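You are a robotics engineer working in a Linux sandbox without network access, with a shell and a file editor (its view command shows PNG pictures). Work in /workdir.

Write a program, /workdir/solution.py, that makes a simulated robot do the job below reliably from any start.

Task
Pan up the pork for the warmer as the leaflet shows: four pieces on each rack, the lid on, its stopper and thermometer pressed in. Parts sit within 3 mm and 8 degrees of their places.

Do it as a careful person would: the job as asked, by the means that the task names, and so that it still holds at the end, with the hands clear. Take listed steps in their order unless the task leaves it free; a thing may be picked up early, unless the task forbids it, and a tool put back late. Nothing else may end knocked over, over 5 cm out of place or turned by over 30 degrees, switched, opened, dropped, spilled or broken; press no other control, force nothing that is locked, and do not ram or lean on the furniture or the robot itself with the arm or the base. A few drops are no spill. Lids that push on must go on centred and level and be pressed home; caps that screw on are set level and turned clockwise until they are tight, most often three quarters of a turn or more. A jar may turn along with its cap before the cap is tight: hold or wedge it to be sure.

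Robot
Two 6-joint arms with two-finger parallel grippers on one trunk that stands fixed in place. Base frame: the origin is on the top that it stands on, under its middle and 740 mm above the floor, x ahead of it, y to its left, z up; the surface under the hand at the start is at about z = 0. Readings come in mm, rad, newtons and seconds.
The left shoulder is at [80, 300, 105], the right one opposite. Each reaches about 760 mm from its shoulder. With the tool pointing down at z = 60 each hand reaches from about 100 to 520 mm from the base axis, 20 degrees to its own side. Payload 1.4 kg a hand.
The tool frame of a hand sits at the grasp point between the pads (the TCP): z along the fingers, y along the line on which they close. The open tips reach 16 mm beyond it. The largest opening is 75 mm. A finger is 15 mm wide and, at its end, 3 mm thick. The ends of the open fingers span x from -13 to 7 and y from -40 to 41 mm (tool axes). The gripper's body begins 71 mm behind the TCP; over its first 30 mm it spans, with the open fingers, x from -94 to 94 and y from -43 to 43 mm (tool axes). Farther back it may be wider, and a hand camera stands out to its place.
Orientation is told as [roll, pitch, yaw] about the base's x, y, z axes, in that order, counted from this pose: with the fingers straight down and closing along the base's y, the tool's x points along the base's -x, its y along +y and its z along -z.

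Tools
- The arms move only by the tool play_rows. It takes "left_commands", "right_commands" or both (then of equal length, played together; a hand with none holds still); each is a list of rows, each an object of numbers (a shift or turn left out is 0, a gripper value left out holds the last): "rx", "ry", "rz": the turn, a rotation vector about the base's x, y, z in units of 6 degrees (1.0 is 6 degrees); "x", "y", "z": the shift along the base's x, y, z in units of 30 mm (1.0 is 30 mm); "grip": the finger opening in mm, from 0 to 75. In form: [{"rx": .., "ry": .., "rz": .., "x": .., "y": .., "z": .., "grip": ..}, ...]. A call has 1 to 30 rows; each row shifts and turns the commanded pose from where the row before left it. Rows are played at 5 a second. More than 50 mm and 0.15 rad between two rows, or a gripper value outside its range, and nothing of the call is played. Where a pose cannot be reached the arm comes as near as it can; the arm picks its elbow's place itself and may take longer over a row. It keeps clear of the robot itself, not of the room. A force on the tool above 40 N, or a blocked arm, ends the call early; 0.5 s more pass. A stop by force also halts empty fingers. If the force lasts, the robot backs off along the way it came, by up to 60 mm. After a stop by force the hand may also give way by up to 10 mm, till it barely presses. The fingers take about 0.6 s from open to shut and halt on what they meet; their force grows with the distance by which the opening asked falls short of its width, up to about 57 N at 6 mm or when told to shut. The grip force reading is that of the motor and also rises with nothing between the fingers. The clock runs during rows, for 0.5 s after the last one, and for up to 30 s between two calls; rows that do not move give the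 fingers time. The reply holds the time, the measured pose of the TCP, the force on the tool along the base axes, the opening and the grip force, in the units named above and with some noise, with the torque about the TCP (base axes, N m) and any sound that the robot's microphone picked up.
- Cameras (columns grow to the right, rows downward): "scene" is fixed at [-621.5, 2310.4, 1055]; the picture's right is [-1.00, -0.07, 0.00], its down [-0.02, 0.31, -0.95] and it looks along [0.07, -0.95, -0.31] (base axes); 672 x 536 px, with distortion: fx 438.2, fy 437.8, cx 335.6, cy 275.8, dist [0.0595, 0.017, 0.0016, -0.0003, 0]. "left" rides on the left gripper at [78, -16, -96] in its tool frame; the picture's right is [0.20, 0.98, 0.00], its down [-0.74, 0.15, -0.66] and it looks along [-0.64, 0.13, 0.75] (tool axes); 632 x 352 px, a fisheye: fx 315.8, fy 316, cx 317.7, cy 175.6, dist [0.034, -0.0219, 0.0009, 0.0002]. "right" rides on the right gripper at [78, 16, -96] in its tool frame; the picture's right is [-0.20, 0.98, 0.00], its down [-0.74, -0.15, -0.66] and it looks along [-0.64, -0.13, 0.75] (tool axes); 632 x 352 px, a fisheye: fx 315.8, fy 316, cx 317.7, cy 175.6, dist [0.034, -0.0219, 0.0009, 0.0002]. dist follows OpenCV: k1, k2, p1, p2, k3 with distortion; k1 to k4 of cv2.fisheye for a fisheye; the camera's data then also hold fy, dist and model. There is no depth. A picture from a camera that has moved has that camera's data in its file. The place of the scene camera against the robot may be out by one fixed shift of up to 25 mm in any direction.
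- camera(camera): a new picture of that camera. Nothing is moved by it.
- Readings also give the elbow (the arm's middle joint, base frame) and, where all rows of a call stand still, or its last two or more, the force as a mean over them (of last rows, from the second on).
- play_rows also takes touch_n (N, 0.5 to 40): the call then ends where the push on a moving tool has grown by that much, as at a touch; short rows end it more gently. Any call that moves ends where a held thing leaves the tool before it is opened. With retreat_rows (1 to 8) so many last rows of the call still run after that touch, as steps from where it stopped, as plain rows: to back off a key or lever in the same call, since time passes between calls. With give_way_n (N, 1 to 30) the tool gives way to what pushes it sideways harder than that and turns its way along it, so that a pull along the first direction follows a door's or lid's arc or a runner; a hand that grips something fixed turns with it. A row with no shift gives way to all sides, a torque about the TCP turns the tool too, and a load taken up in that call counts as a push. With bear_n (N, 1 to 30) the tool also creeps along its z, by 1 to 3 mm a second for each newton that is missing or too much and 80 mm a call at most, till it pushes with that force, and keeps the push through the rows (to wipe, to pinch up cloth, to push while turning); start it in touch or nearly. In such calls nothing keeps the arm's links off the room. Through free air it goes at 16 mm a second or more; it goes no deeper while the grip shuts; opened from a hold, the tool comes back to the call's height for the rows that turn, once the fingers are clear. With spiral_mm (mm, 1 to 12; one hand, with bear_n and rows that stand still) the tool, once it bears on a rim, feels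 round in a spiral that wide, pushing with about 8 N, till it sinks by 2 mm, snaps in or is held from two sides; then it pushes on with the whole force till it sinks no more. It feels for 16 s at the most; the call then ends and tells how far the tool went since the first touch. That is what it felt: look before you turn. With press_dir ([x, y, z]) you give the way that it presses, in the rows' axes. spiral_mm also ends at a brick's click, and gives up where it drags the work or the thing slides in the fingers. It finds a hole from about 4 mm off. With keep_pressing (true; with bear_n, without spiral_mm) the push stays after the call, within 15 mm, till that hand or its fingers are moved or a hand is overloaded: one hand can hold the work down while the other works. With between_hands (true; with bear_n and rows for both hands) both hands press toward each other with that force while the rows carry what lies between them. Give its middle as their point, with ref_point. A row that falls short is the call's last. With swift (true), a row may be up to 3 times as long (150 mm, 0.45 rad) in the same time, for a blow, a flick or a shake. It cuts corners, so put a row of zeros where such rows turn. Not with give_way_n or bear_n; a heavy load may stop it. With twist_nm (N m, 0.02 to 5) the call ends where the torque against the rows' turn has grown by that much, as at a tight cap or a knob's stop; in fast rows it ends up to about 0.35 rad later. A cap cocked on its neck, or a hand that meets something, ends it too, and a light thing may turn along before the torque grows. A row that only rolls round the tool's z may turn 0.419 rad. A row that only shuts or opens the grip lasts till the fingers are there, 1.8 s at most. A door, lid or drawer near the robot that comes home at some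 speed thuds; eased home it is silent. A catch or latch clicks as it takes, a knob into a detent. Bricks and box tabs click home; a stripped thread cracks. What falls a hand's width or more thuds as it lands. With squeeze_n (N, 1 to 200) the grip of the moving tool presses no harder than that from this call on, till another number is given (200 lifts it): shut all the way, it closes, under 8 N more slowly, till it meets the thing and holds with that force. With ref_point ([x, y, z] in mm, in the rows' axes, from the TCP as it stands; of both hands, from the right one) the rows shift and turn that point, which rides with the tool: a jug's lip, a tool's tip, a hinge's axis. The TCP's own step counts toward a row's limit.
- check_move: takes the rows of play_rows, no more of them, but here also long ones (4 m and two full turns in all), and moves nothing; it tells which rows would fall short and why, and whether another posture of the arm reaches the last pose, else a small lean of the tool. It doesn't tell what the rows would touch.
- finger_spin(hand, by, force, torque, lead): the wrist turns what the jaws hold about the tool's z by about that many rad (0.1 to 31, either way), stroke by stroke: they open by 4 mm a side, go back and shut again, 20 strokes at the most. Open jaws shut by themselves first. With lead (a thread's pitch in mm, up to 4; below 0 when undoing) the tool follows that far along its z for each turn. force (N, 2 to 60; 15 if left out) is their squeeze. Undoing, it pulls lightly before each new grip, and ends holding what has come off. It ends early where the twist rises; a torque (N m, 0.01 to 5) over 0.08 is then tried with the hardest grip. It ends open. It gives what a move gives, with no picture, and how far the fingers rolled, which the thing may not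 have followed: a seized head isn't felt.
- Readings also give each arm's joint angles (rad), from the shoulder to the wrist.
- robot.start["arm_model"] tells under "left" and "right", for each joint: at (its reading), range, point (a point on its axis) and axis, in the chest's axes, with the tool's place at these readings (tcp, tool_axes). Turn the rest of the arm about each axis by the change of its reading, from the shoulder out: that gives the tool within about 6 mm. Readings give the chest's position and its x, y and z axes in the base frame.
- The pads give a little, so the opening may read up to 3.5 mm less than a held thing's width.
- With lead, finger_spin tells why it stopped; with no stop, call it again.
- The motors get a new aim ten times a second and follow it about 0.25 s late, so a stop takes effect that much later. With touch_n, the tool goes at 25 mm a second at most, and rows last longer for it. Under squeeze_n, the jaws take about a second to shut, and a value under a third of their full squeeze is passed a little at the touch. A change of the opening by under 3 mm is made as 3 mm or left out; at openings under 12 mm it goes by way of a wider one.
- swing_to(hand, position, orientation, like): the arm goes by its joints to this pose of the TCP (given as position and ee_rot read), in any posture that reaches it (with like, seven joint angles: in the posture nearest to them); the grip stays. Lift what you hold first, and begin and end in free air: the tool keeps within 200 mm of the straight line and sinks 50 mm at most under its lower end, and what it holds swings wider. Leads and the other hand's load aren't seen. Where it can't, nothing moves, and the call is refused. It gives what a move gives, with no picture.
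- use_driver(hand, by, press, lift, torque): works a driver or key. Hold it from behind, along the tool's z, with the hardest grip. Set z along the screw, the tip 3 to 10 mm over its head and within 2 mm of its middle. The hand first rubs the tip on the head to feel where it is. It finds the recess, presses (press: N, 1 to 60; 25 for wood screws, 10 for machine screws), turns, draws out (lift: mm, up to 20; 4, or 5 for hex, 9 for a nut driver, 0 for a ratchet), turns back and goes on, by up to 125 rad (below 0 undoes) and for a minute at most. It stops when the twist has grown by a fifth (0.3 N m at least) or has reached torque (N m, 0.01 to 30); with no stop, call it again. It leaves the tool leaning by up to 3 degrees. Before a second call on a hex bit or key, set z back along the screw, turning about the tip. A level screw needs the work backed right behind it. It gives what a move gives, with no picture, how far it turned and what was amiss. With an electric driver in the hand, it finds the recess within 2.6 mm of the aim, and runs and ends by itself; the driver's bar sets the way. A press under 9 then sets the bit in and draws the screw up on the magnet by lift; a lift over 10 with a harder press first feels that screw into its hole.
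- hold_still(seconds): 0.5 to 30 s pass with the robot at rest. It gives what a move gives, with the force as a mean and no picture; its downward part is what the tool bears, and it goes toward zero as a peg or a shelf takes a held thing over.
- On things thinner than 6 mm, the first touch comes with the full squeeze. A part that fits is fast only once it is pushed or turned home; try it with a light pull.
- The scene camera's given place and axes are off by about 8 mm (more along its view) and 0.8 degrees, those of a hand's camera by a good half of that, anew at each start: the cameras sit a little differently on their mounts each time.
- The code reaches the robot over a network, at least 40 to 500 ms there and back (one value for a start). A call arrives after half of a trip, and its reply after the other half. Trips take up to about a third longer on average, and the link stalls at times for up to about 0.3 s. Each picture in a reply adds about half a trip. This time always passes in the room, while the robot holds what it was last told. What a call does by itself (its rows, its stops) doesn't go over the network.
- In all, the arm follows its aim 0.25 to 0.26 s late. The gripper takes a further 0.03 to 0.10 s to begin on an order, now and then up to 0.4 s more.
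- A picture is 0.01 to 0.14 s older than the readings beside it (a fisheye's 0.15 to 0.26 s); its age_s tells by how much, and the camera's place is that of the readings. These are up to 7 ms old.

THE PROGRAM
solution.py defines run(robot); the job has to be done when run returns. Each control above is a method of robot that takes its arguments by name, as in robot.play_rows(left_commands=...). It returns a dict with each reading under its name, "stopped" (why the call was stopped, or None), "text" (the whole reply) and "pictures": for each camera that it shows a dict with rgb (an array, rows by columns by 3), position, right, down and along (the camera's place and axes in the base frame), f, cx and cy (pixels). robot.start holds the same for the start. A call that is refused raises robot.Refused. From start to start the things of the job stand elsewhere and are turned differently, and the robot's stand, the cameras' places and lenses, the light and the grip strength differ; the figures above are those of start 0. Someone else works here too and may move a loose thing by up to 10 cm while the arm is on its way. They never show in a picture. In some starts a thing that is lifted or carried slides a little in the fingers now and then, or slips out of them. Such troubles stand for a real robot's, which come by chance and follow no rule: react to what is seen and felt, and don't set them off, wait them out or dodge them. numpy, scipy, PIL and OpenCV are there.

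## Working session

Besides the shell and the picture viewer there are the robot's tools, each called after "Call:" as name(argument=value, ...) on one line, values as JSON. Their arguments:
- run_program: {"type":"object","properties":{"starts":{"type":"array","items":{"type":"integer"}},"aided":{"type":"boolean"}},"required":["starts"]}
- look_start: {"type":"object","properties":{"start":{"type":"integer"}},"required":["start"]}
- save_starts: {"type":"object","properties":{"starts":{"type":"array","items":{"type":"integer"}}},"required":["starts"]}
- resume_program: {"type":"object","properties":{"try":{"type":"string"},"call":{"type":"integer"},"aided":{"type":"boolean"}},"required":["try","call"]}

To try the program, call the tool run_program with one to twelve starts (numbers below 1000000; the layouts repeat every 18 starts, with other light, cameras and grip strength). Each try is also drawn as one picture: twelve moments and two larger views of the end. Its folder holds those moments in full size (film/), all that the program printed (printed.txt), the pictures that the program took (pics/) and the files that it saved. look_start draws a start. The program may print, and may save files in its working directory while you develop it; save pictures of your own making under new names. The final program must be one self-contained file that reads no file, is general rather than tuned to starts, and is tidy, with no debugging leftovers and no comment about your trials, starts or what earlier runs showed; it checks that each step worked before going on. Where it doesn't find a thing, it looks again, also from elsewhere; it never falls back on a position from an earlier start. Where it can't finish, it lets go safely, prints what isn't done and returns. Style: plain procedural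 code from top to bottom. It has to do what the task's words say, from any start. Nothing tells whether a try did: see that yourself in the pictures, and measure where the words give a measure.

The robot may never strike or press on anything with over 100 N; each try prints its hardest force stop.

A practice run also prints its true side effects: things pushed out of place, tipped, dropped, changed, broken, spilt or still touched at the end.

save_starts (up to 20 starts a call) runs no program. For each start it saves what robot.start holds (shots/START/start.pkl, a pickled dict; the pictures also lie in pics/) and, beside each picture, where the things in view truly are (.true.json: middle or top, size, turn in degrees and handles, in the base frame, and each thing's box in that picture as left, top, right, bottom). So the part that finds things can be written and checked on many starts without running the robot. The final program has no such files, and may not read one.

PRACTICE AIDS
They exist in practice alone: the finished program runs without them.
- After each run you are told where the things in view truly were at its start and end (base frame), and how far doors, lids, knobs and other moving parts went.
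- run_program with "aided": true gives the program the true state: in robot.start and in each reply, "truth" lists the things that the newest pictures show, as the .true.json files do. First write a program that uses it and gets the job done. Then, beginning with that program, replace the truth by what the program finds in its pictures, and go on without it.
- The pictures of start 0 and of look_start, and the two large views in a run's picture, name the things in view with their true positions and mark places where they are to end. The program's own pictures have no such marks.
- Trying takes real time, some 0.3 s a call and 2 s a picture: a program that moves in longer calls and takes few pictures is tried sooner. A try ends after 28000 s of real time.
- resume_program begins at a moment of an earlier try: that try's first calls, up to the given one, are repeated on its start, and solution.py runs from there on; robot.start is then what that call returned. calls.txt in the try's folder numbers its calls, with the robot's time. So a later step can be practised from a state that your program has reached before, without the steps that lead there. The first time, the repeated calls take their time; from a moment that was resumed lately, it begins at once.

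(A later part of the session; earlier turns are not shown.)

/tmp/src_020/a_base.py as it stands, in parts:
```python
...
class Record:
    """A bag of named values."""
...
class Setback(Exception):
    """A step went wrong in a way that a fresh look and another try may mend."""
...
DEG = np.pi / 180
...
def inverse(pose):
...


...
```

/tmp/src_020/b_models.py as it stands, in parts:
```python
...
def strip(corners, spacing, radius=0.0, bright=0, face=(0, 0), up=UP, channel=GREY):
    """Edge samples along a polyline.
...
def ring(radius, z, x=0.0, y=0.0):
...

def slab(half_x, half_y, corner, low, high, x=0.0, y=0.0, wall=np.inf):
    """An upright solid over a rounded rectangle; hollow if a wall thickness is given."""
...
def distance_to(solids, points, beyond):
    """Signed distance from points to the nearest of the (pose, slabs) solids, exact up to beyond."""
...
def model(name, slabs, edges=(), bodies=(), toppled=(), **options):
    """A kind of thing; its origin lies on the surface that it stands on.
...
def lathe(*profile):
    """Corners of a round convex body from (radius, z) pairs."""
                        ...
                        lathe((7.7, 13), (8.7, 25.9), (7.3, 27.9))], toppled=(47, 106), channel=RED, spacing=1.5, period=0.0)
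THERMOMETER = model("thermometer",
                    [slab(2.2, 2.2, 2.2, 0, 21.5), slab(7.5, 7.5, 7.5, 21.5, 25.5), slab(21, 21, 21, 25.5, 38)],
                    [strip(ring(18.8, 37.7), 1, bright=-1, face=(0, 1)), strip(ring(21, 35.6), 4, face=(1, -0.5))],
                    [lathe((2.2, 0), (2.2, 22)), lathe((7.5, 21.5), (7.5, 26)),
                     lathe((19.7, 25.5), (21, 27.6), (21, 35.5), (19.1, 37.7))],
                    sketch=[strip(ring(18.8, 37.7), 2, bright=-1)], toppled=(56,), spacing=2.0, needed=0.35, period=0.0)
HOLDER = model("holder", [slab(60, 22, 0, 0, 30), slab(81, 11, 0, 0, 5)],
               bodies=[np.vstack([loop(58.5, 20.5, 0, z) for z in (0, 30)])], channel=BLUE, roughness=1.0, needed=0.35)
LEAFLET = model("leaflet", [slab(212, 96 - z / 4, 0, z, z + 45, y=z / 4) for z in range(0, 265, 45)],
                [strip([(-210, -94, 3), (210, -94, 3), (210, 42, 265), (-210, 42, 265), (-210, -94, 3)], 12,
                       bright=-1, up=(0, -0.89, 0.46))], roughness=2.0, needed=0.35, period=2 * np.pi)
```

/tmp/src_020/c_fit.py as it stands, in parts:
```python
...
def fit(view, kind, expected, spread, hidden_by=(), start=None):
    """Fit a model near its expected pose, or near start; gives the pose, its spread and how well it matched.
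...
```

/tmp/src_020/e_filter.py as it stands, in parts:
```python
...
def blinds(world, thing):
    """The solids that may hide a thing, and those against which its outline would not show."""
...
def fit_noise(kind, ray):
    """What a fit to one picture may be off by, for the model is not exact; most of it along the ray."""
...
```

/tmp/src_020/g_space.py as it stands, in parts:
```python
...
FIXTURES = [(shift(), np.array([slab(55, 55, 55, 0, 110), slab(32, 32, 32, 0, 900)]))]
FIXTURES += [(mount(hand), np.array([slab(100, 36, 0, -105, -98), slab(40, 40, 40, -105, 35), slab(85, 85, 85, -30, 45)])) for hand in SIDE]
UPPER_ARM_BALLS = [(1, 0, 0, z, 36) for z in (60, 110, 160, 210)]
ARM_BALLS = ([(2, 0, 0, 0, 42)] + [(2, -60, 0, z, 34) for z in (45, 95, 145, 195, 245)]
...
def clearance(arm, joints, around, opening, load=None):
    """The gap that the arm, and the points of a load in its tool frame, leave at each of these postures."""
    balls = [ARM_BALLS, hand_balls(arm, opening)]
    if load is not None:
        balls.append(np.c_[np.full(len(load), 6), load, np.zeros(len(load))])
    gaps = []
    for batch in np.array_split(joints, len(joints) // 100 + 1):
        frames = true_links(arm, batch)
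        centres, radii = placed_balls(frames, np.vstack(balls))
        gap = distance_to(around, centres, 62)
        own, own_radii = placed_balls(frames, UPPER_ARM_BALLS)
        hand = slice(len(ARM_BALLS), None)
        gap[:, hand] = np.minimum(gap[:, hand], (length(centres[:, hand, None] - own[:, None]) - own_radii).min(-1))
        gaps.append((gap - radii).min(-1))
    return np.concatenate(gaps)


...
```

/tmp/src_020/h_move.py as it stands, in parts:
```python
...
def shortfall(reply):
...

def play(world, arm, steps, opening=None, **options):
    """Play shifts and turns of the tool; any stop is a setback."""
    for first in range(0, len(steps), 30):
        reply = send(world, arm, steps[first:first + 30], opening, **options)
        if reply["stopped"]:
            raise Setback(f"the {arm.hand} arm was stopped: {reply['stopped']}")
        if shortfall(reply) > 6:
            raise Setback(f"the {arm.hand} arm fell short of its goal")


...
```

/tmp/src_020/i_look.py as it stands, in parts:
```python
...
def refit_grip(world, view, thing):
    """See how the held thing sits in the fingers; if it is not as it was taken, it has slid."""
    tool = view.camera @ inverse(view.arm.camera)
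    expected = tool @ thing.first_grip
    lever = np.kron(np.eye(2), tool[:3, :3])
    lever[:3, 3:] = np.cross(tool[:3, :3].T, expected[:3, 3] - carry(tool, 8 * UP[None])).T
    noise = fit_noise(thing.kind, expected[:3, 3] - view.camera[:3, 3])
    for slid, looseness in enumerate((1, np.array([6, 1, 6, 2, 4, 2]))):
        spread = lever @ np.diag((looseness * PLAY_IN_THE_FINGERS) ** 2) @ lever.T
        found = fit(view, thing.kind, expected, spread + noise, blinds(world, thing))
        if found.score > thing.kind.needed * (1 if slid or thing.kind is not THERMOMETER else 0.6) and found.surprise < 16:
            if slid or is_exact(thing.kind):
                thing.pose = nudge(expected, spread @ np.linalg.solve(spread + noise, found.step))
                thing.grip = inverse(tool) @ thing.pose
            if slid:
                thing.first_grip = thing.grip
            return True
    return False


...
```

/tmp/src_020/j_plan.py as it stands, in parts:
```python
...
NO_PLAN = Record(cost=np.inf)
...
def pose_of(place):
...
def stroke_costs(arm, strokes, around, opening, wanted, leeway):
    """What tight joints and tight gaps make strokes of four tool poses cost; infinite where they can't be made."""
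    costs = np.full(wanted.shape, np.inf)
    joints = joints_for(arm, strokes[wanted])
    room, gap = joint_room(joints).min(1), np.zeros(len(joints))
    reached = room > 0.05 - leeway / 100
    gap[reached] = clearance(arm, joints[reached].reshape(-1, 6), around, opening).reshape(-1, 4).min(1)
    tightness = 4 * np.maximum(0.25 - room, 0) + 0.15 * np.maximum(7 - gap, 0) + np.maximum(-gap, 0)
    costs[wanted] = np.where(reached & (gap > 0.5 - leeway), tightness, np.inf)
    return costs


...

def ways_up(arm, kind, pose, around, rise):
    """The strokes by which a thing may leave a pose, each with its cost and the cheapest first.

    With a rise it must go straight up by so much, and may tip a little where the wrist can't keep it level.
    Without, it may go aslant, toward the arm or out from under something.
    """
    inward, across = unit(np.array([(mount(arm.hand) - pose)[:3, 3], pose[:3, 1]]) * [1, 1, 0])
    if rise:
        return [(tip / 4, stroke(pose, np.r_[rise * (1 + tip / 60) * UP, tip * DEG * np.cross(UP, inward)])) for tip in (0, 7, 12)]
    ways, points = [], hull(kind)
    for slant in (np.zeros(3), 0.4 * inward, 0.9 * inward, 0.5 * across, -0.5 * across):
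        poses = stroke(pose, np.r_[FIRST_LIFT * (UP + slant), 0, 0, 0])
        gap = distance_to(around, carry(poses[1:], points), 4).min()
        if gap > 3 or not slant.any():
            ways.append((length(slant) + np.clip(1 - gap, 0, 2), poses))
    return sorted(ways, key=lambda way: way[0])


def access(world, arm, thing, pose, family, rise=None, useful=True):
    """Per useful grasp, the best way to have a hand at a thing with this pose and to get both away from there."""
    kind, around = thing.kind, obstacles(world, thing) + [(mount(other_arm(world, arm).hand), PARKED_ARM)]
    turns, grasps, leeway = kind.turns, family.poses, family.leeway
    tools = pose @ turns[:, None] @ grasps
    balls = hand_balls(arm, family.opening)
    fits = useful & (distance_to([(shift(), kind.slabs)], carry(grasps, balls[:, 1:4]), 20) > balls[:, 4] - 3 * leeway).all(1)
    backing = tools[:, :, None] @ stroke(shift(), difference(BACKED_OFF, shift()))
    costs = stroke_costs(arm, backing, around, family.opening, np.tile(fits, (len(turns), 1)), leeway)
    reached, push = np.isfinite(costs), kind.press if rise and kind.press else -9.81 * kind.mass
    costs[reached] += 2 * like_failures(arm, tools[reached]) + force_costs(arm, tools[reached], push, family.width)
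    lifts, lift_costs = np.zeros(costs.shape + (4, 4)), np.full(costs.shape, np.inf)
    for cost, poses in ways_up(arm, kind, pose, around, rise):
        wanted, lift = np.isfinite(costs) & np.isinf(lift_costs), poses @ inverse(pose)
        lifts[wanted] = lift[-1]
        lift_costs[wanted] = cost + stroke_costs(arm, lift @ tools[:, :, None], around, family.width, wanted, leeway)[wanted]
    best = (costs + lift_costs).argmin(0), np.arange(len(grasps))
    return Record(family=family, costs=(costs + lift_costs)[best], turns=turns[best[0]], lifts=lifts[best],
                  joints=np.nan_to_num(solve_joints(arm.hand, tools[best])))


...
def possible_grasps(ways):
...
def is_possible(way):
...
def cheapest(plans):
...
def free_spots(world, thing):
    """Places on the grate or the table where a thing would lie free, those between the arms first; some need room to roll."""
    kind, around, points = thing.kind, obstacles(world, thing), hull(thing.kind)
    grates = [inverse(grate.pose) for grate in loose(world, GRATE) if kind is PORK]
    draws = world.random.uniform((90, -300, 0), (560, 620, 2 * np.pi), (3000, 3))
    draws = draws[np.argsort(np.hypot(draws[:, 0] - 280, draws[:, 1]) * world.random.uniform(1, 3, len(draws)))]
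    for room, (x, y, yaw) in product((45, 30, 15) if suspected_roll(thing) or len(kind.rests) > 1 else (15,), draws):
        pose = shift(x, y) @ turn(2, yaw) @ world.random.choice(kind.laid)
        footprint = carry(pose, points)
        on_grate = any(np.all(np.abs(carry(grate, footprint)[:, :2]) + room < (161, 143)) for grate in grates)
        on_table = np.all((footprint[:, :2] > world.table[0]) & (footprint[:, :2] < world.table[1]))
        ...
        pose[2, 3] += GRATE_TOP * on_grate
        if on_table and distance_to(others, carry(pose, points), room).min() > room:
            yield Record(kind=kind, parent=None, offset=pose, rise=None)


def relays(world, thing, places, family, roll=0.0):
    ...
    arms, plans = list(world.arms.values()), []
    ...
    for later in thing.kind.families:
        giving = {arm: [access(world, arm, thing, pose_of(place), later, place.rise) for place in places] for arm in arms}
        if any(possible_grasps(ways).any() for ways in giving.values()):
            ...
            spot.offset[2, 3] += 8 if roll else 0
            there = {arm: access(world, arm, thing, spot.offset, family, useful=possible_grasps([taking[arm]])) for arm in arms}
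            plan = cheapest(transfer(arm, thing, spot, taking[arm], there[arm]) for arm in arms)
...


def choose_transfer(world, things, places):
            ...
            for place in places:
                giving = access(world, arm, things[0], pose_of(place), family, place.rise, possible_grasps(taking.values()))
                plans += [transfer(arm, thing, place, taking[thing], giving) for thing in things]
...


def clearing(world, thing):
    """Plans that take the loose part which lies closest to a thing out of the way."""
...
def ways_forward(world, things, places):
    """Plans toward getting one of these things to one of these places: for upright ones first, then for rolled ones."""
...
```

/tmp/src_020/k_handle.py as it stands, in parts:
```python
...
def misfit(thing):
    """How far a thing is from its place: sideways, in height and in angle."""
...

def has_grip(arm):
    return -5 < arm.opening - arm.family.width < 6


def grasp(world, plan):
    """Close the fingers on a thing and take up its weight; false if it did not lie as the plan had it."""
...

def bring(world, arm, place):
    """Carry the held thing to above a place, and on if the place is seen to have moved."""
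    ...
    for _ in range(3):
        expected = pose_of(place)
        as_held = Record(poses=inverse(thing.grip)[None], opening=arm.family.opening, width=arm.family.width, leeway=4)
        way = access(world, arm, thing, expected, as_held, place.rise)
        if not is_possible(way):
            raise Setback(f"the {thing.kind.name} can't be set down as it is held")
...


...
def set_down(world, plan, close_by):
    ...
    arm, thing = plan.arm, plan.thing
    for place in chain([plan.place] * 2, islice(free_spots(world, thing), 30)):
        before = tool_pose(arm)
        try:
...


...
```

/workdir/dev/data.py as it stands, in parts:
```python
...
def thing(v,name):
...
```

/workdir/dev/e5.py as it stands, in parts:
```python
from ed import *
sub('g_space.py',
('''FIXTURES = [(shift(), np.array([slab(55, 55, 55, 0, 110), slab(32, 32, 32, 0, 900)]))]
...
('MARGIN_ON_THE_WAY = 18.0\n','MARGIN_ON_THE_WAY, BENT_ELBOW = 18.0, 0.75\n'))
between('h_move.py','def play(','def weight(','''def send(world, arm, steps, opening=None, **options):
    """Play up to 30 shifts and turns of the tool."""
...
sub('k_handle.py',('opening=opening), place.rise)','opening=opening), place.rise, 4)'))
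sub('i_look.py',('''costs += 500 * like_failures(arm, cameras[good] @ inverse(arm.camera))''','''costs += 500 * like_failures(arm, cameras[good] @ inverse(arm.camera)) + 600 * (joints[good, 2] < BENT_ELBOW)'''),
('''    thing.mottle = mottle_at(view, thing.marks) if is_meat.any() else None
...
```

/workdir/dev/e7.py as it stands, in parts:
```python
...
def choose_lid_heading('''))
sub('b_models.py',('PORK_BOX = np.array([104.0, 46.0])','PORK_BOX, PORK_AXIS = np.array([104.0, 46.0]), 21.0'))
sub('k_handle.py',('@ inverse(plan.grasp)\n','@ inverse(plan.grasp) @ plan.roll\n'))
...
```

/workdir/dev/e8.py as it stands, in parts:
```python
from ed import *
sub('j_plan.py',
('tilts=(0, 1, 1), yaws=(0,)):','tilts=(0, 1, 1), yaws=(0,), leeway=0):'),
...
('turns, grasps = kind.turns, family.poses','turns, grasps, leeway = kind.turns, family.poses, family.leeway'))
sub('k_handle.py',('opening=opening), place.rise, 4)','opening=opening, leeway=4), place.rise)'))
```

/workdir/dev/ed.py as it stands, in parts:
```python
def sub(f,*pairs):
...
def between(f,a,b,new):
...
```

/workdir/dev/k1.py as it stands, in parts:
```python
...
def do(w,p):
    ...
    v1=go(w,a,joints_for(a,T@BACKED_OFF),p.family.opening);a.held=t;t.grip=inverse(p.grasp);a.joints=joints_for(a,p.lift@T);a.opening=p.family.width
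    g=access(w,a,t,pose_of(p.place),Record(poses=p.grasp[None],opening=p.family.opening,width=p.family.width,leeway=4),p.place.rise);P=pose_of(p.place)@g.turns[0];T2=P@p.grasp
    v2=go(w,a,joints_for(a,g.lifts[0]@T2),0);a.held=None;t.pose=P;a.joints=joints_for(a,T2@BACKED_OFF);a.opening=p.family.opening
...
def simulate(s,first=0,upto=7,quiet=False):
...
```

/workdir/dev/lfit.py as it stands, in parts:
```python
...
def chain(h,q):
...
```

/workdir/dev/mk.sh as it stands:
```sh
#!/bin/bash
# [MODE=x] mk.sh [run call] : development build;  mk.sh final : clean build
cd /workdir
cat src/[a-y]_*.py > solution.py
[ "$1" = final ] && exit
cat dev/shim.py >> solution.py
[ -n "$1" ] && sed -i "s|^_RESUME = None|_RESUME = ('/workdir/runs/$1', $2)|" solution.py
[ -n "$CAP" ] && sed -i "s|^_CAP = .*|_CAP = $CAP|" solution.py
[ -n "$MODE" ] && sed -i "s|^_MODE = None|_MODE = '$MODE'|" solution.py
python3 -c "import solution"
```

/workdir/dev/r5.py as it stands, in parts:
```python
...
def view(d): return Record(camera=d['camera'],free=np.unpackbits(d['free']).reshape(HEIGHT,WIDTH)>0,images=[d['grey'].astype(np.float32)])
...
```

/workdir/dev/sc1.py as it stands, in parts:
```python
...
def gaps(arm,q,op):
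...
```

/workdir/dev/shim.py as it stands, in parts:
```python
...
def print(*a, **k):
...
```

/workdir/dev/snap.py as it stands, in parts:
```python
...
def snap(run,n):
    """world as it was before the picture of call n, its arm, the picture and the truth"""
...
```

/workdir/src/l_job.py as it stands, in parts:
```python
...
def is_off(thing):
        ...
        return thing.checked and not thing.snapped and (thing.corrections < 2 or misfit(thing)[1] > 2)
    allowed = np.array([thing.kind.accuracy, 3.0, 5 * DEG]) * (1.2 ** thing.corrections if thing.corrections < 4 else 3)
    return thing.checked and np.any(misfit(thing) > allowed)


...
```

```bash
cd /workdir; cat > dev/e1.py <<'E'
from ed import *
sub('g_space.py',
('''    gaps = []
    for batch in''','''    gaps, beyond_robot = [], [solid for solid in around if not any(solid is fixture for fixture in FIXTURES)]
    for batch in'''),
('''        gaps.append((gap - radii).min(-1))
''','''        gaps.append(np.hstack([gap - radii, distance_to(beyond_robot, own, 62) - own_radii]).min(-1))
'''),
('(1, 0, 0, z, 36) for z in (60, 110, 160, 210)','(1, 0, 0, z, 36) for z in (70, 105, 140, 175, 210)'))
sub('h_move.py',
('''def play(world, arm, steps''','''def has_grip(arm):
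    return max(arm.family.width - 5, 2) < arm.opening < arm.family.width + 6


def play(world, arm, steps'''),
('''        if shortfall(reply) > 6:
''','''        if arm.held and not has_grip(arm):
            raise Setback(f"the {arm.held.kind.name} has slipped")
        if shortfall(reply) > 6:
'''))
sub('k_handle.py',
('''def has_grip(arm):
    return -5 < arm.opening - arm.family.width < 6


''',''),
('''def bring(world, arm, place):''','''def way_in(world, arm, place):
    """How the thing, as it is held, can come down onto a place."""
    as_held = Record(poses=inverse(arm.held.grip)[None], opening=arm.family.opening, width=arm.family.width, leeway=4)
    return access(world, arm, arm.held, pose_of(place), as_held, place)


def bring(world, arm, place):'''),
('''        expected = pose_of(place)
        as_held = Record(poses=inverse(thing.grip)[None], opening=arm.family.opening, width=arm.family.width, leeway=4)
        way = access(world, arm, thing, expected, as_held, place.rise)
''','''        expected, way = pose_of(place), way_in(world, arm, place)
'''),
('''    for place in chain([plan.place] * 2, islice(free_spots(world, thing), 30)):
''','''    spots = (spot for spot in islice(free_spots(world, thing), 200) if is_possible(way_in(world, arm, spot)))
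    for place in chain([plan.place] * 2, islice(spots, 5)):
'''))
sub('j_plan.py',
('''    tightness = 4 * np.maximum(0.25 - room, 0) + 0.15 * np.maximum(7 - gap, 0) + np.maximum(-gap, 0)
''','''    tightness = (4 * np.maximum(0.25 - room, 0) + 10 * np.maximum(0.65 - joints[..., 2].min(1), 0)
                 + 0.15 * np.maximum(7 - gap, 0) + np.maximum(-gap, 0))
'''),
('''def access(world, arm, thing, pose, family, rise=None, useful=True):
    """Per useful grasp, the best way to have a hand at a thing with this pose and to get both away from there."""
''','''def access(world, arm, thing, pose, family, place=None, useful=True):
    """Per useful grasp, the best way to take a thing that has this pose, or to set it down there if that is a place."""
'''),
('''    reached, push = np.isfinite(costs), kind.press if rise and kind.press else -9.81 * kind.mass
''','''    reached, push = np.isfinite(costs), kind.press if place and place.parent and kind.press else -9.81 * kind.mass
'''),
('ways_up(arm, kind, pose, around, rise):\n        wanted','ways_up(arm, kind, pose, around, place and place.rise):\n        wanted'),
('offset=pose, rise=None)','offset=pose, rise=30)'),
('later, place.rise) for','later, place) for'),
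('spot.offset, family, useful=possible_grasps([taking[arm]]))','spot.offset, family, spot, possible_grasps([taking[arm]]))'),
('family, place.rise, possible_grasps(taking','family, place, possible_grasps(taking'))
sub('l_job.py',
('''    allowed = np.array([thing.kind.accuracy, 3.0, 5 * DEG]) * (1.2 ** thing.corrections if thing.corrections < 4 else 3)
    return thing.checked and np.any(misfit(thing) > allowed)
''','''    allowed = np.array([thing.kind.accuracy, max(1.4 * thing.kind.accuracy, 3), 5 * DEG])
    return thing.checked and np.any(misfit(thing) > allowed * (1.2 ** thing.corrections if thing.corrections < 4 else 3))
'''))
between('b_models.py','THERMOMETER = model(','HOLDER = model(','''THERMOMETER = model("thermometer",
                    [slab(2.2, 2.2, 2.2, 0, 21.5), slab(7.5, 7.5, 7.5, 21.5, 25.5), slab(21, 21, 21, 25.5, 38)],
                    [strip(ring(18.8, 37.7), 1, bright=-1, face=(0, 1)), strip(ring(21, 35.6), 4, face=(1, -0.5))],
                    [lathe((2.2, 0), (2.2, 22)), lathe((7.5, 21.5), (7.5, 26)),
                     lathe((19.7, 25.5), (21, 27.6), (21, 35.5), (19.1, 37.7))],
                    sketch=[strip(ring(18.8, 37.7), 2, bright=-1)], toppled=(56,), spacing=2.0, needed=0.35, period=0.0)
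HELD_THERMOMETER = model("held thermometer", THERMOMETER.slabs,
                         [strip(ring(19.1, 37.7), 2.5, bright=-1, face=(0, 1)), strip(ring(21, 35.6), 3, face=(1, -0.5))],
                         THERMOMETER.bodies, spacing=1.5)
''')
sub('i_look.py',
('''        found = fit(view, thing.kind, expected, spread + noise, blinds(world, thing))
        if found.score > thing.kind.needed * (1 if slid or thing.kind is not THERMOMETER else 0.6) and found.surprise < 16:
''','''        found = fit(view, HELD_THERMOMETER if faint else thing.kind, expected, spread + noise, blinds(world, thing))
        if found.score > thing.kind.needed * (0.6 if faint and not slid else 1) and found.surprise < 16:
'''),
('''    noise = fit_noise(thing.kind, expected[:3, 3] - view.camera[:3, 3])
''','''    noise, faint = fit_noise(thing.kind, expected[:3, 3] - view.camera[:3, 3]), thing.kind is THERMOMETER
'''))
sub('/workdir/dev/k1.py',("leeway=4),p.place.rise)","leeway=4),p.place)"))
E
cd dev; python3 e1.py; cd ..; diff /tmp/src_018/b_models.py src/b_models.py; grep -n "access(" dev/*.py | cut -c1-160
(OMP_NUM_THREADS=1 python3 dev/k1.py 4 36 37 20 39 40 41 42 43 44 > /tmp/k1a.txt 2>&1 &) ; OMP_NUM_THREADS=1 timeout 560 python3 dev/k1.py 4 45 46 29 48 49 32 15 52 53; cat /tmp/k1a.txt
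```

```text
137,140c137,145
< THERMOMETER = model("thermometer", [slab(2.2, 2.2, 2.2, 0, 21.5), slab(7.5, 7.5, 7.5, 21.5, 25.5), slab(21, 21, 21, 25.5, 38)],
<                     [strip(ring(19.1, 37.7), 2.5, bright=-1, face=(0, 1)), strip(ring(21, 35.6), 3, face=(1, -0.5))],
<                     [lathe((2.2, 0), (2.2, 22)), lathe((7.5, 21.5), (7.5, 26)), lathe((19.7, 25.5), (21, 27.6), (21, 35.5), (19.1, 37.7))],
<                     sketch=[strip(ring(19.1, 37.7), 2, bright=-1)], toppled=(56,), spacing=1.5, needed=0.35, period=0.0)
---
> THERMOMETER = model("thermometer",
>                     [slab(2.2, 2.2, 2.2, 0, 21.5), slab(7.5, 7.5, 7.5, 21.5, 25.5), slab(21, 21, 21, 25.5, 38)],
>                     [strip(ring(18.8, 37.7), 1, bright=-1, face=(0, 1)), strip(ring(21, 35.6), 4, face=(1, -0.5))],
>                     [lathe((2.2, 0), (2.2, 22)), lathe((7.5, 21.5), (7.5, 26)),
>                      lathe((19.7, 25.5), (21, 27.6), (21, 35.5), (19.1, 37.7))],
>                     sketch=[strip(ring(18.8, 37.7), 2, bright=-1)], toppled=(56,), spacing=2.0, needed=0.35, period=0.0)
> HELD_THERMOMETER = model("held thermometer", THERMOMETER.slabs,
>                          [strip(ring(19.1, 37.7), 2.5, bright=-1, face=(0, 1)), strip(ring(21, 35.6), 3, face=(1, -0.5))],
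>                          THERMOMETER.bodies, spacing=1.5)
dev/a1.py:20:        print(a.hand,'take',np.isfinite(access(w,a,t,t.pose,f).costs).sum(),why(w,a,t,t.pose,f)[:3])
dev/a1.py:21:        for p in pl[:1]: print(a.hand,'give',np.isfinite(access(w,a,t,pose_of(p),f,p.rise).costs).sum(),why(w,a,t,pose_of(p),f,p.rise)[:3])
dev/e1.py:30:    return access(world, arm, arm.held, pose_of(place), as_held, place)
dev/e1.py:36:        way = access(world, arm, thing, expected, as_held, place.rise)
dev/e1.py:48:('''def access(world, arm, thing, pose, family, rise=None, useful=True):
dev/e1.py:50:''','''def access(world, arm, thing, pose, family, place=None, useful=True):
dev/e5.py:87:('def access(world, arm, thing, pose, family, rise=None):','def access(world, arm, thing, pose, family, rise=None, leeway=0.0):'),
dev/e7.py:8:('taking = {arm: access(world, arm, thing, thing.pose, family) for arm in arms}','taking = {arm: access(world, arm, thing, thing.pose @ roll, family
dev/k1.py:20:    g=access(w,a,t,pose_of(p.place),Record(poses=p.grasp[None],opening=p.family.opening,width=p.family.width,leeway=4),p.place);P=pose_of(p.place)@
dev/k10.py:12:        A=access(w,a,t,t.pose,fam);B=access(w,a,t,pose_of(p),fam,p.rise)
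dev/k5.py:7:        r=access(w,a,t,t.pose,fam);ok=np.isfinite(r.costs)
dev/k8.py:6:        r=access(w,a,t,pose,fam,rise);c=r.costs+fam.costs
45 9 12 liL49/-7(2.5)w stL24/0(1.3)vw thR25/0(1.0)w
46 10 9 liL44/14(3.4)vw stR45/0(4.1)w thR31/0(1.2)vw
29 11 15 liR44/-28(1.8)w stR24/0(1.5)vw thR28/0(1.0)w
48 12 13 liL35/-35(1.0)w stL33/0(3.9) thR39/0(1.8)w
49 13 11 liL25/21(0.8)w stR49/0(4.2)w thR48/0(2.8)vw
32 14 10 liL31/28(0.9)ww stL37/0(2.7)w thL30/0(1.1)
15 15 12 liL28/28(0.8)w stL32/0(1.9)w thR34/0(4.6)w
52 16 13 liL40/35(1.3) stR42/0(2.7)w thL41/0(3.5)
53 17 8 liL35/28(1.0)w stR28/0(1.7)w thR45/0(2.2)vw
36 0 5 liL44/35(1.9)w stL36/0(2.4) thL37/0(6.3)w
37 1 12 liL39/28(1.9)www stR40/0(2.7)w thL28/0(1.8)
20 2 62 liL46/42(1.4)v [57s] stL29/0(7.9)w thR26/0(1.2)w
```

```bash
cd /workdir; sleep 200; cat /tmp/k1a.txt; sed -i 's/access(w,a,t,pose_of(p),f,p.rise)/access(w,a,t,pose_of(p),f,p)/' dev/a1.py; cat dev/a1.py; cat dev/t1.py
```

```text
36 0 5 liL44/35(1.9)w stL36/0(2.4) thL37/0(6.3)w
37 1 12 liL39/28(1.9)www stR40/0(2.7)w thL28/0(1.8)
20 2 62 liL46/42(1.4)v [57s] stL29/0(7.9)w thR26/0(1.2)w
39 3 25 liL28/28(0.8)ww [17s] stL25/0(1.3)vw th*R74/-75(13.3)w thL29/0(1.6)vw
40 4 15 liL28/28(0.8)w stL41/0(2.7)v thR39/0(1.9)w
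41 5 9 liL28/28(0.8)w stL45/0(3.4)w thL36/0(1.6)v
42 6 17 liL31/28(0.9)w st*R37/0(6.7)w stL24/0(1.7)vw thL41/0(1.9)v
43 7 38 li*L35/0(4.3)wwww liL28/-28(0.9)vww [37s] stR41/0(3.0)w thL45/0(2.5)w
44 8 35 liL44/35(3.6)v [29s] st*R33/0(6.3)w stL20/0(1.3)vww thR41/0(2.1)w
from snap import *
import sys
np.set_printoptions(legacy='1.25',precision=2,suppress=True,linewidth=200)
def why(w,arm,thing,pose,family,rise=None):
    kind=thing.kind;around=obstacles(w,thing)+[(mount(other_arm(w,arm).hand),PARKED_ARM)]
    names=['table','wall','post','mountL','mountR']+[t.kind.name for t in w.things if t is not thing and t.pose is not None]+['parked']
    tools=pose@kind.turns[:,None]@family.poses;out=[]
    for T in tools.reshape(-1,4,4):
        S=T@stroke(shift(),difference(BACKED_OFF,shift()));J=joints_for(arm,S);room=joint_room(J).min()
        if room<-.0: continue
        g=[clearance(arm,J,[s],family.opening).min() for s in around];i=np.argmin(g)
        Jl=joints_for(arm,shift(z=rise or 45)@T)
        out.append((round(min(g),1),names[i],round(room,2),int(np.minimum(J-JOINT_LOW,JOINT_HIGH-J).min(0).argmin()),'lift',round(float(joint_room(Jl)),2),'z',T[:3,2].round(2)))
    return sorted(out,key=lambda o:-min(o[0]/100,o[2]))
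if __name__=='__main__':
    run=sys.argv[1];w,arm,rgb,T=snap(run,int(sys.argv[2]));t=w.things[int(sys.argv[3])];print(t.kind.name,t.pose[:3,3],heading(t.pose)/DEG)
    pl=[p for s in w.steps for p in s if p.kind is t.kind and not any(o.place is p for o in w.things)]
    for a in w.arms.values():
      for f in t.kind.families:
        print(a.hand,'take',np.isfinite(access(w,a,t,t.pose,f).costs).sum(),why(w,a,t,t.pose,f)[:3])
        for p in pl[:1]: print(a.hand,'give',np.isfinite(access(w,a,t,pose_of(p),f,p).costs).sum(),why(w,a,t,pose_of(p),f,p.rise)[:3])
# offline survey test on logged runs
from lib import *
import lib,sys,time
NAME={'pan':'small roaster pan','low rack':'low pan rack','tall rack':'tall pan rack','lid':'domed pan lid','grate':'cooling grate','pork':'pork piece','stopper':'vent stopper','thermometer':'pan thermometer','leaflet':'leaflet'}
def replay(run,upto=42):
    L=entries(run);S={v['n']:v for v in shots(run)}
    rob=Record(start=L[0][3]);w=new_world(rob);V=[]
    for n,name,a,d in L[1:]:
        if len(V)==20: break
        if 'left_position' in d: note(w,d)
        if n in S:
            rob.camera=lambda camera:{'pictures':{camera:{'rgb':S[n]['rgb']}}};arm=w.arms[S[n]['hand']];v=take_view(w,arm);v.n=n;v.rgb=S[n]['rgb'];V.append(v)
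            if arm.opening>70: find_camera_mount(arm,v)
    return w,V
def gauge(w,T):
    A=[];B=[]
    for t in w.things:
        if t.pose is not None and t.kind in(PAN,GRATE,LOW_RACK,TALL_RACK,LID): A.append(t.pose[:2,3]);B.append([u for u in T if u['name']==NAME[t.kind.name]][0]['centre'][:2])
    A=np.array(A);B=np.array(B);a=A-A.mean(0);b=B-B.mean(0);th=np.arctan2((a[:,0]*b[:,1]-a[:,1]*b[:,0]).sum(),(a*b).sum());return shift(*B.mean(0))@turn(2,th)@shift(*-A.mean(0))
ERR=[]
def compare(w,T,verbose=True):
    G=gauge(w,T);out=''
    for t in w.things:
        if t.pose is None: out+=f' MISSING {t.kind.name} |';continue
        if t.kind is HOLDER: continue
        p=G@t.pose;c=middle(t.kind,p);us=[u for u in T if u['name']==NAME[t.kind.name]]
        if not us: out+=f' notruth {t.kind.name} {c} |';continue
        u=min(us,key=lambda u:length(c-u['centre']));e=turn(2,-heading(p))[:3,:3]@(c-u['centre']);dy=((heading(p)/DEG-u['yaw']+90)%180-90)*(t.kind.period>0)
        dt=np.arccos(min(p[2,2],1))/DEG-u['tilt']
        if t.kind is PORK and u['tilt']<3: ERR.append([*e,dy,dt])
        bad=np.abs(e).max()>(3 if t.kind is not LEAFLET else 10) or abs(dy)>4 or 6<abs(dt)<60
        if bad or verbose: out+=f" {t.kind.name[:4]} {e.round(1)} {dy:.1f} t{u['tilt']}/{u['tilt']+dt:.0f} |"
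    return out
def surveyed(run):
    w,V=replay(run);tours=[V,[]];lib.tour=lambda w,stray=0:tours.pop(0);survey(w);return w,V,truth(run)
if __name__=='__main__':
  for s in sys.argv[1:]:
    run='runs/'+s if 'start' in s else f'runs/006_start{s}';t0=time.process_time();w,V,T=surveyed(run)
    print(s,round(time.process_time()-t0),compare(w,T,len(sys.argv)==2),flush=True)
  print('pork rms',np.sqrt(np.mean(np.square(ERR),0)))
```

```bash
cd /workdir; (OMP_NUM_THREADS=1 python3 dev/t1.py 016_start36 016_start37 016_start40 016_start41 016_start42 016_start43 016_start44 016_start45 016_start46 017_start39 > /tmp/t1.txt 2>&1 &) ; cat > dev/k2.py <<'E'
from k1 import *
for s in sys.argv[1:]: simulate(int(s),0,4)
E
OMP_NUM_THREADS=1 timeout 570 python3 dev/k2.py 36 37 20 39 40 41 42 43 44 45 46 29 48 49 32 15 52 53; cat /tmp/t1.txt
```

```text
36 0 17 loL0/0(0.1)w poL9/0(0.7)w poL9/0(0.8)w poL10/0(1.3)w po*R1/0(3.9)w poL0/0(1.3) taL20/0(2.3)w po*R16/0(3.9)w poL0/0(1.3) po*R8/0(4.1)w poL10/0(1.6)w po*R21/0(5.1) poL10/0(2.3) po*L50/0(14.2)vw poL10/-10(8.8)
37 1 11 loL0/0(0.1)w poL7/0(0.7)w poL10/0(0.8) poL40/0(2.4)v po*R11/0(3.7)w poL10/0(1.1)w taL24/0(0.5)w po*R11/0(3.2) poL10/0(0.7)w po*R9/0(3.4) poL10/0(0.7)w poL13/10(6.6)vw po*R41/-10(6.4)w poL10/0(1.1)
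20 2 14 loL4/0(0.5)w poL1/0(0.6)w poL10/0(1.1) poL20/0(3.8)w poL10/0(8.4)w taL12/0(1.8)w poR30/0(2.2)w poL39/0(2.7)v po*R0/0(3.7) poL10/0(1.2)w po*R1/0(4.2) poL10/0(1.6)w
39 3 8 loL4/0(0.1)w poL9/0(0.7)w poL11/0(0.7)vw poL30/0(1.8) poR40/0(2.4) taL28/0(0.7)w poR30/0(3.4) po*R10/0(3.4) poL10/0(0.8)vw po*R1/0(3.4) poL10/0(0.8)w po*R1/0(3.8) poL10/0(1.2)w
40 4 8 loL4/0(1.0)w poL9/0(0.7)w poL20/0(0.9)w poL19/0(1.3) poL29/0(2.0)w taL24/0(0.5)w poL40/0(1.9) po*R1/0(3.3) poL10/0(0.8)w po*R1/0(3.8) poL20/0(1.3) poL19/0(5.5)vw
41 5 8 loL4/0(0.1)w poL10/0(0.7)w poL14/0(1.0)w poL20/0(2.5)w poL40/0(2.9) taL20/0(0.5)w poL23/0(2.8) po*R0/0(3.5) poL10/0(0.8)w po*R15/-10(4.6) poL10/0(1.3)w poL10/0(5.9)vw
42 6 10 loL4/0(0.2)w poL2/0(0.7)w poL19/0(1.3) po*R11/0(3.8) poL0/0(1.2)w po*R10/0(4.1)w poL0/0(1.6)w taL24/0(0.7)w poL29/0(1.2) poR40/0(2.1)v po*R31/0(3.6)v poL10/0(0.9)w po*R20/0(4.2)w poL10/0(1.4)w
43 7 10 loL0/0(0.1)w poL29/0(1.3) poL20/0(1.5) poL10/0(2.0)vw poR36/0(2.6)w taL24/0(0.5)w po*R10/0(3.2) poL10/0(0.7) po*R31/0(3.4)w poL10/0(0.7)w po*R19/0(4.1)w poL10/0(1.1)w poR35/30(15.4)w
44 8 11 loL0/0(0.1)w poL1/0(0.7)w poL10/0(1.2)w poL18/0(2.3) po*R10/0(3.7)w poL10/0(1.2)w taL20/0(0.4)w poL22/10(3.2) po*R10/0(3.2) poL10/0(0.7)w po*R0/0(5.5) poL10/0(1.1) po*R49/0(6.3) poL10/0(1.1)w
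45 9 8 loL20/0(1.9)wwwww poR10/0(0.7)w poR20/0(1.0) poR0/0(1.2)w poL31/0(2.2)vw taL16/0(1.2)w poR19/0(1.7) poR10/0(1.7)w poR30/0(2.7)w poR14/-10(5.0)vw
46 10 17 loL0/0(0.1)w poR9/0(1.2)w poR27/0(1.3)vw po*R1/0(3.6)vw poL20/0(1.1) po*R0/0(6.3)w poL14/10(3.7)w taL16/0(0.3)w poR30/0(1.7) poR36/0(3.2)vw po*R30/0(8.5)v poL20/0(0.9)w po*R44/45(11.4) poL0/0(3.2)w
29 11 12 loL12/0(0.7)ww poR1/0(0.7)w poR0/0(0.9)w poR9/0(1.2) poR20/0(1.5)w taL8/0(3.5)w poR10/0(1.4) poR22/0(2.2) po*R32/10(6.1)vw poL0/0(2.0)w po*R12/0(7.8)w poL10/0(2.1)w
48 12 12 loL4/0(0.1)w poL15/0(0.8)w poL20/0(0.9)vw poL20/0(1.3) po*R10/0(3.7)w poL10/0(1.1)w ta*L24/0(3.6) taL12/0(0.5)w poL29/0(1.6) po*R10/0(3.4) poL10/0(0.9)w po*R20/0(3.5) poL10/0(0.9)w po*L40/0(4.3)v poL10/0(1.4)w
49 13 11 loL8/0(0.5)w poL7/0(0.7)w poL21/0(0.9)w poR20/0(1.3)w poL14/10(3.7)w taL12/0(0.3)w poR30/0(1.8)w poR39/0(2.6)vw po*R1/0(3.3)vw poL10/0(0.7)w poL15/10(3.5)w
32 14 9 loL4/0(0.1)w poL11/0(0.7)w poR19/0(1.4)w poL14/-10(3.0) po*R0/0(4.0) poL10/0(1.5) taL16/0(0.3)w poR3/0(1.8) poL14/-10(3.3)w po*R10/0(3.5) poL20/0(0.9)w po*R5/0(4.1) poL10/0(1.4)w
15 15 9 loL4/0(0.1)w poL9/0(0.7)w poL4/0(0.8)w poL20/0(1.3) po*R25/0(3.7)w poL10/0(1.1)w taL24/0(0.5)w poL40/0(1.9)v poR39/0(2.8)w po*R1/0(3.2)vw poL10/0(0.7)vw po*R4/0(3.7) poL10/0(1.1)vw
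52 16 9 loL0/0(0.2)w poL9/0(0.7)w poL10/0(1.2) poL20/0(1.4) po*R1/0(3.4) poL0/0(0.8)w taL20/0(0.8)w poR40/0(3.4)w po*R11/0(3.3) poL10/0(0.7)w po*R11/0(3.5) poL10/0(0.7)w po*R10/0(4.0) poL10/0(1.2)w
53 17 12 loL0/0(0.1)w poR11/0(0.7)w poR2/0(1.2)w poR9/0(2.3)w po*R10/0(4.2)w poL10/0(1.1)w taL20/0(0.4)w poR20/0(1.7)w poR20/0(1.9)vw po*R19/0(4.3)vw poL10/0(0.9)w po*R40/0(9.4)w poL20/0(1.4)w
016_start36 56 
016_start37 55 
016_start40 54  pork [ 3.   0.5 -1. ] -0.1 t0/3 |
```

```bash
cd /workdir; cat > dev/n1.py <<'E'
from snap import *
import sys,time
for run,c,i in [a.split(',') for a in sys.argv[1:]]:
    w,arm,rgb,T=snap(run,int(c));t=w.things[int(i)];t.checked=True;t0=time.time()
    for a in w.arms.values(): a.held=None
    pl=[p for s in w.steps for p in s if p.kind is t.kind and not any(o.place is p for o in w.things)]
    p=next((p for p in ways_forward(w,[t],pl[:4]) if np.isfinite(p.cost)),NO_PLAN)
    if p is NO_PLAN: p=cheapest(clearing(w,t));print('clearing',end=' ')
    print(run,t.kind.name,p.cost,p is not NO_PLAN and (p.thing.kind.name,p.arm.hand,bool(p.place.parent)),round(time.time()-t0))
E
OMP_NUM_THREADS=1 timeout 560 python3 dev/n1.py 016_start45,45,2 016_start46,457,14 016_start48,848,15; sleep 240; cat /tmp/t1.txt
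```

```text
016_start45 low rack 1.9892573472578186 ('low rack', 'left', True) 0
016_start46 pork 12.979617441066814 ('pork', 'right', False) 2
016_start48 stopper 4.189631160854835 ('stopper', 'left', True) 0
016_start36 56 
016_start37 55 
016_start40 54  pork [ 3.   0.5 -1. ] -0.1 t0/3 |
016_start41 51 
016_start42 56  pork [ 0.3 -4.2  1.9] -1.4 t124/1 |
016_start43 60  pork [0.7 1.3 5.9] 2.6 t88/5 |
016_start44 55  ther [ 1.3 -0.7  1.1] -0.0 t0/6 |
016_start45 51 
```

```bash
cd /workdir; pkill -f t1.py; CAP=2200 dev/mk.sh
```

```text
(no output)
```

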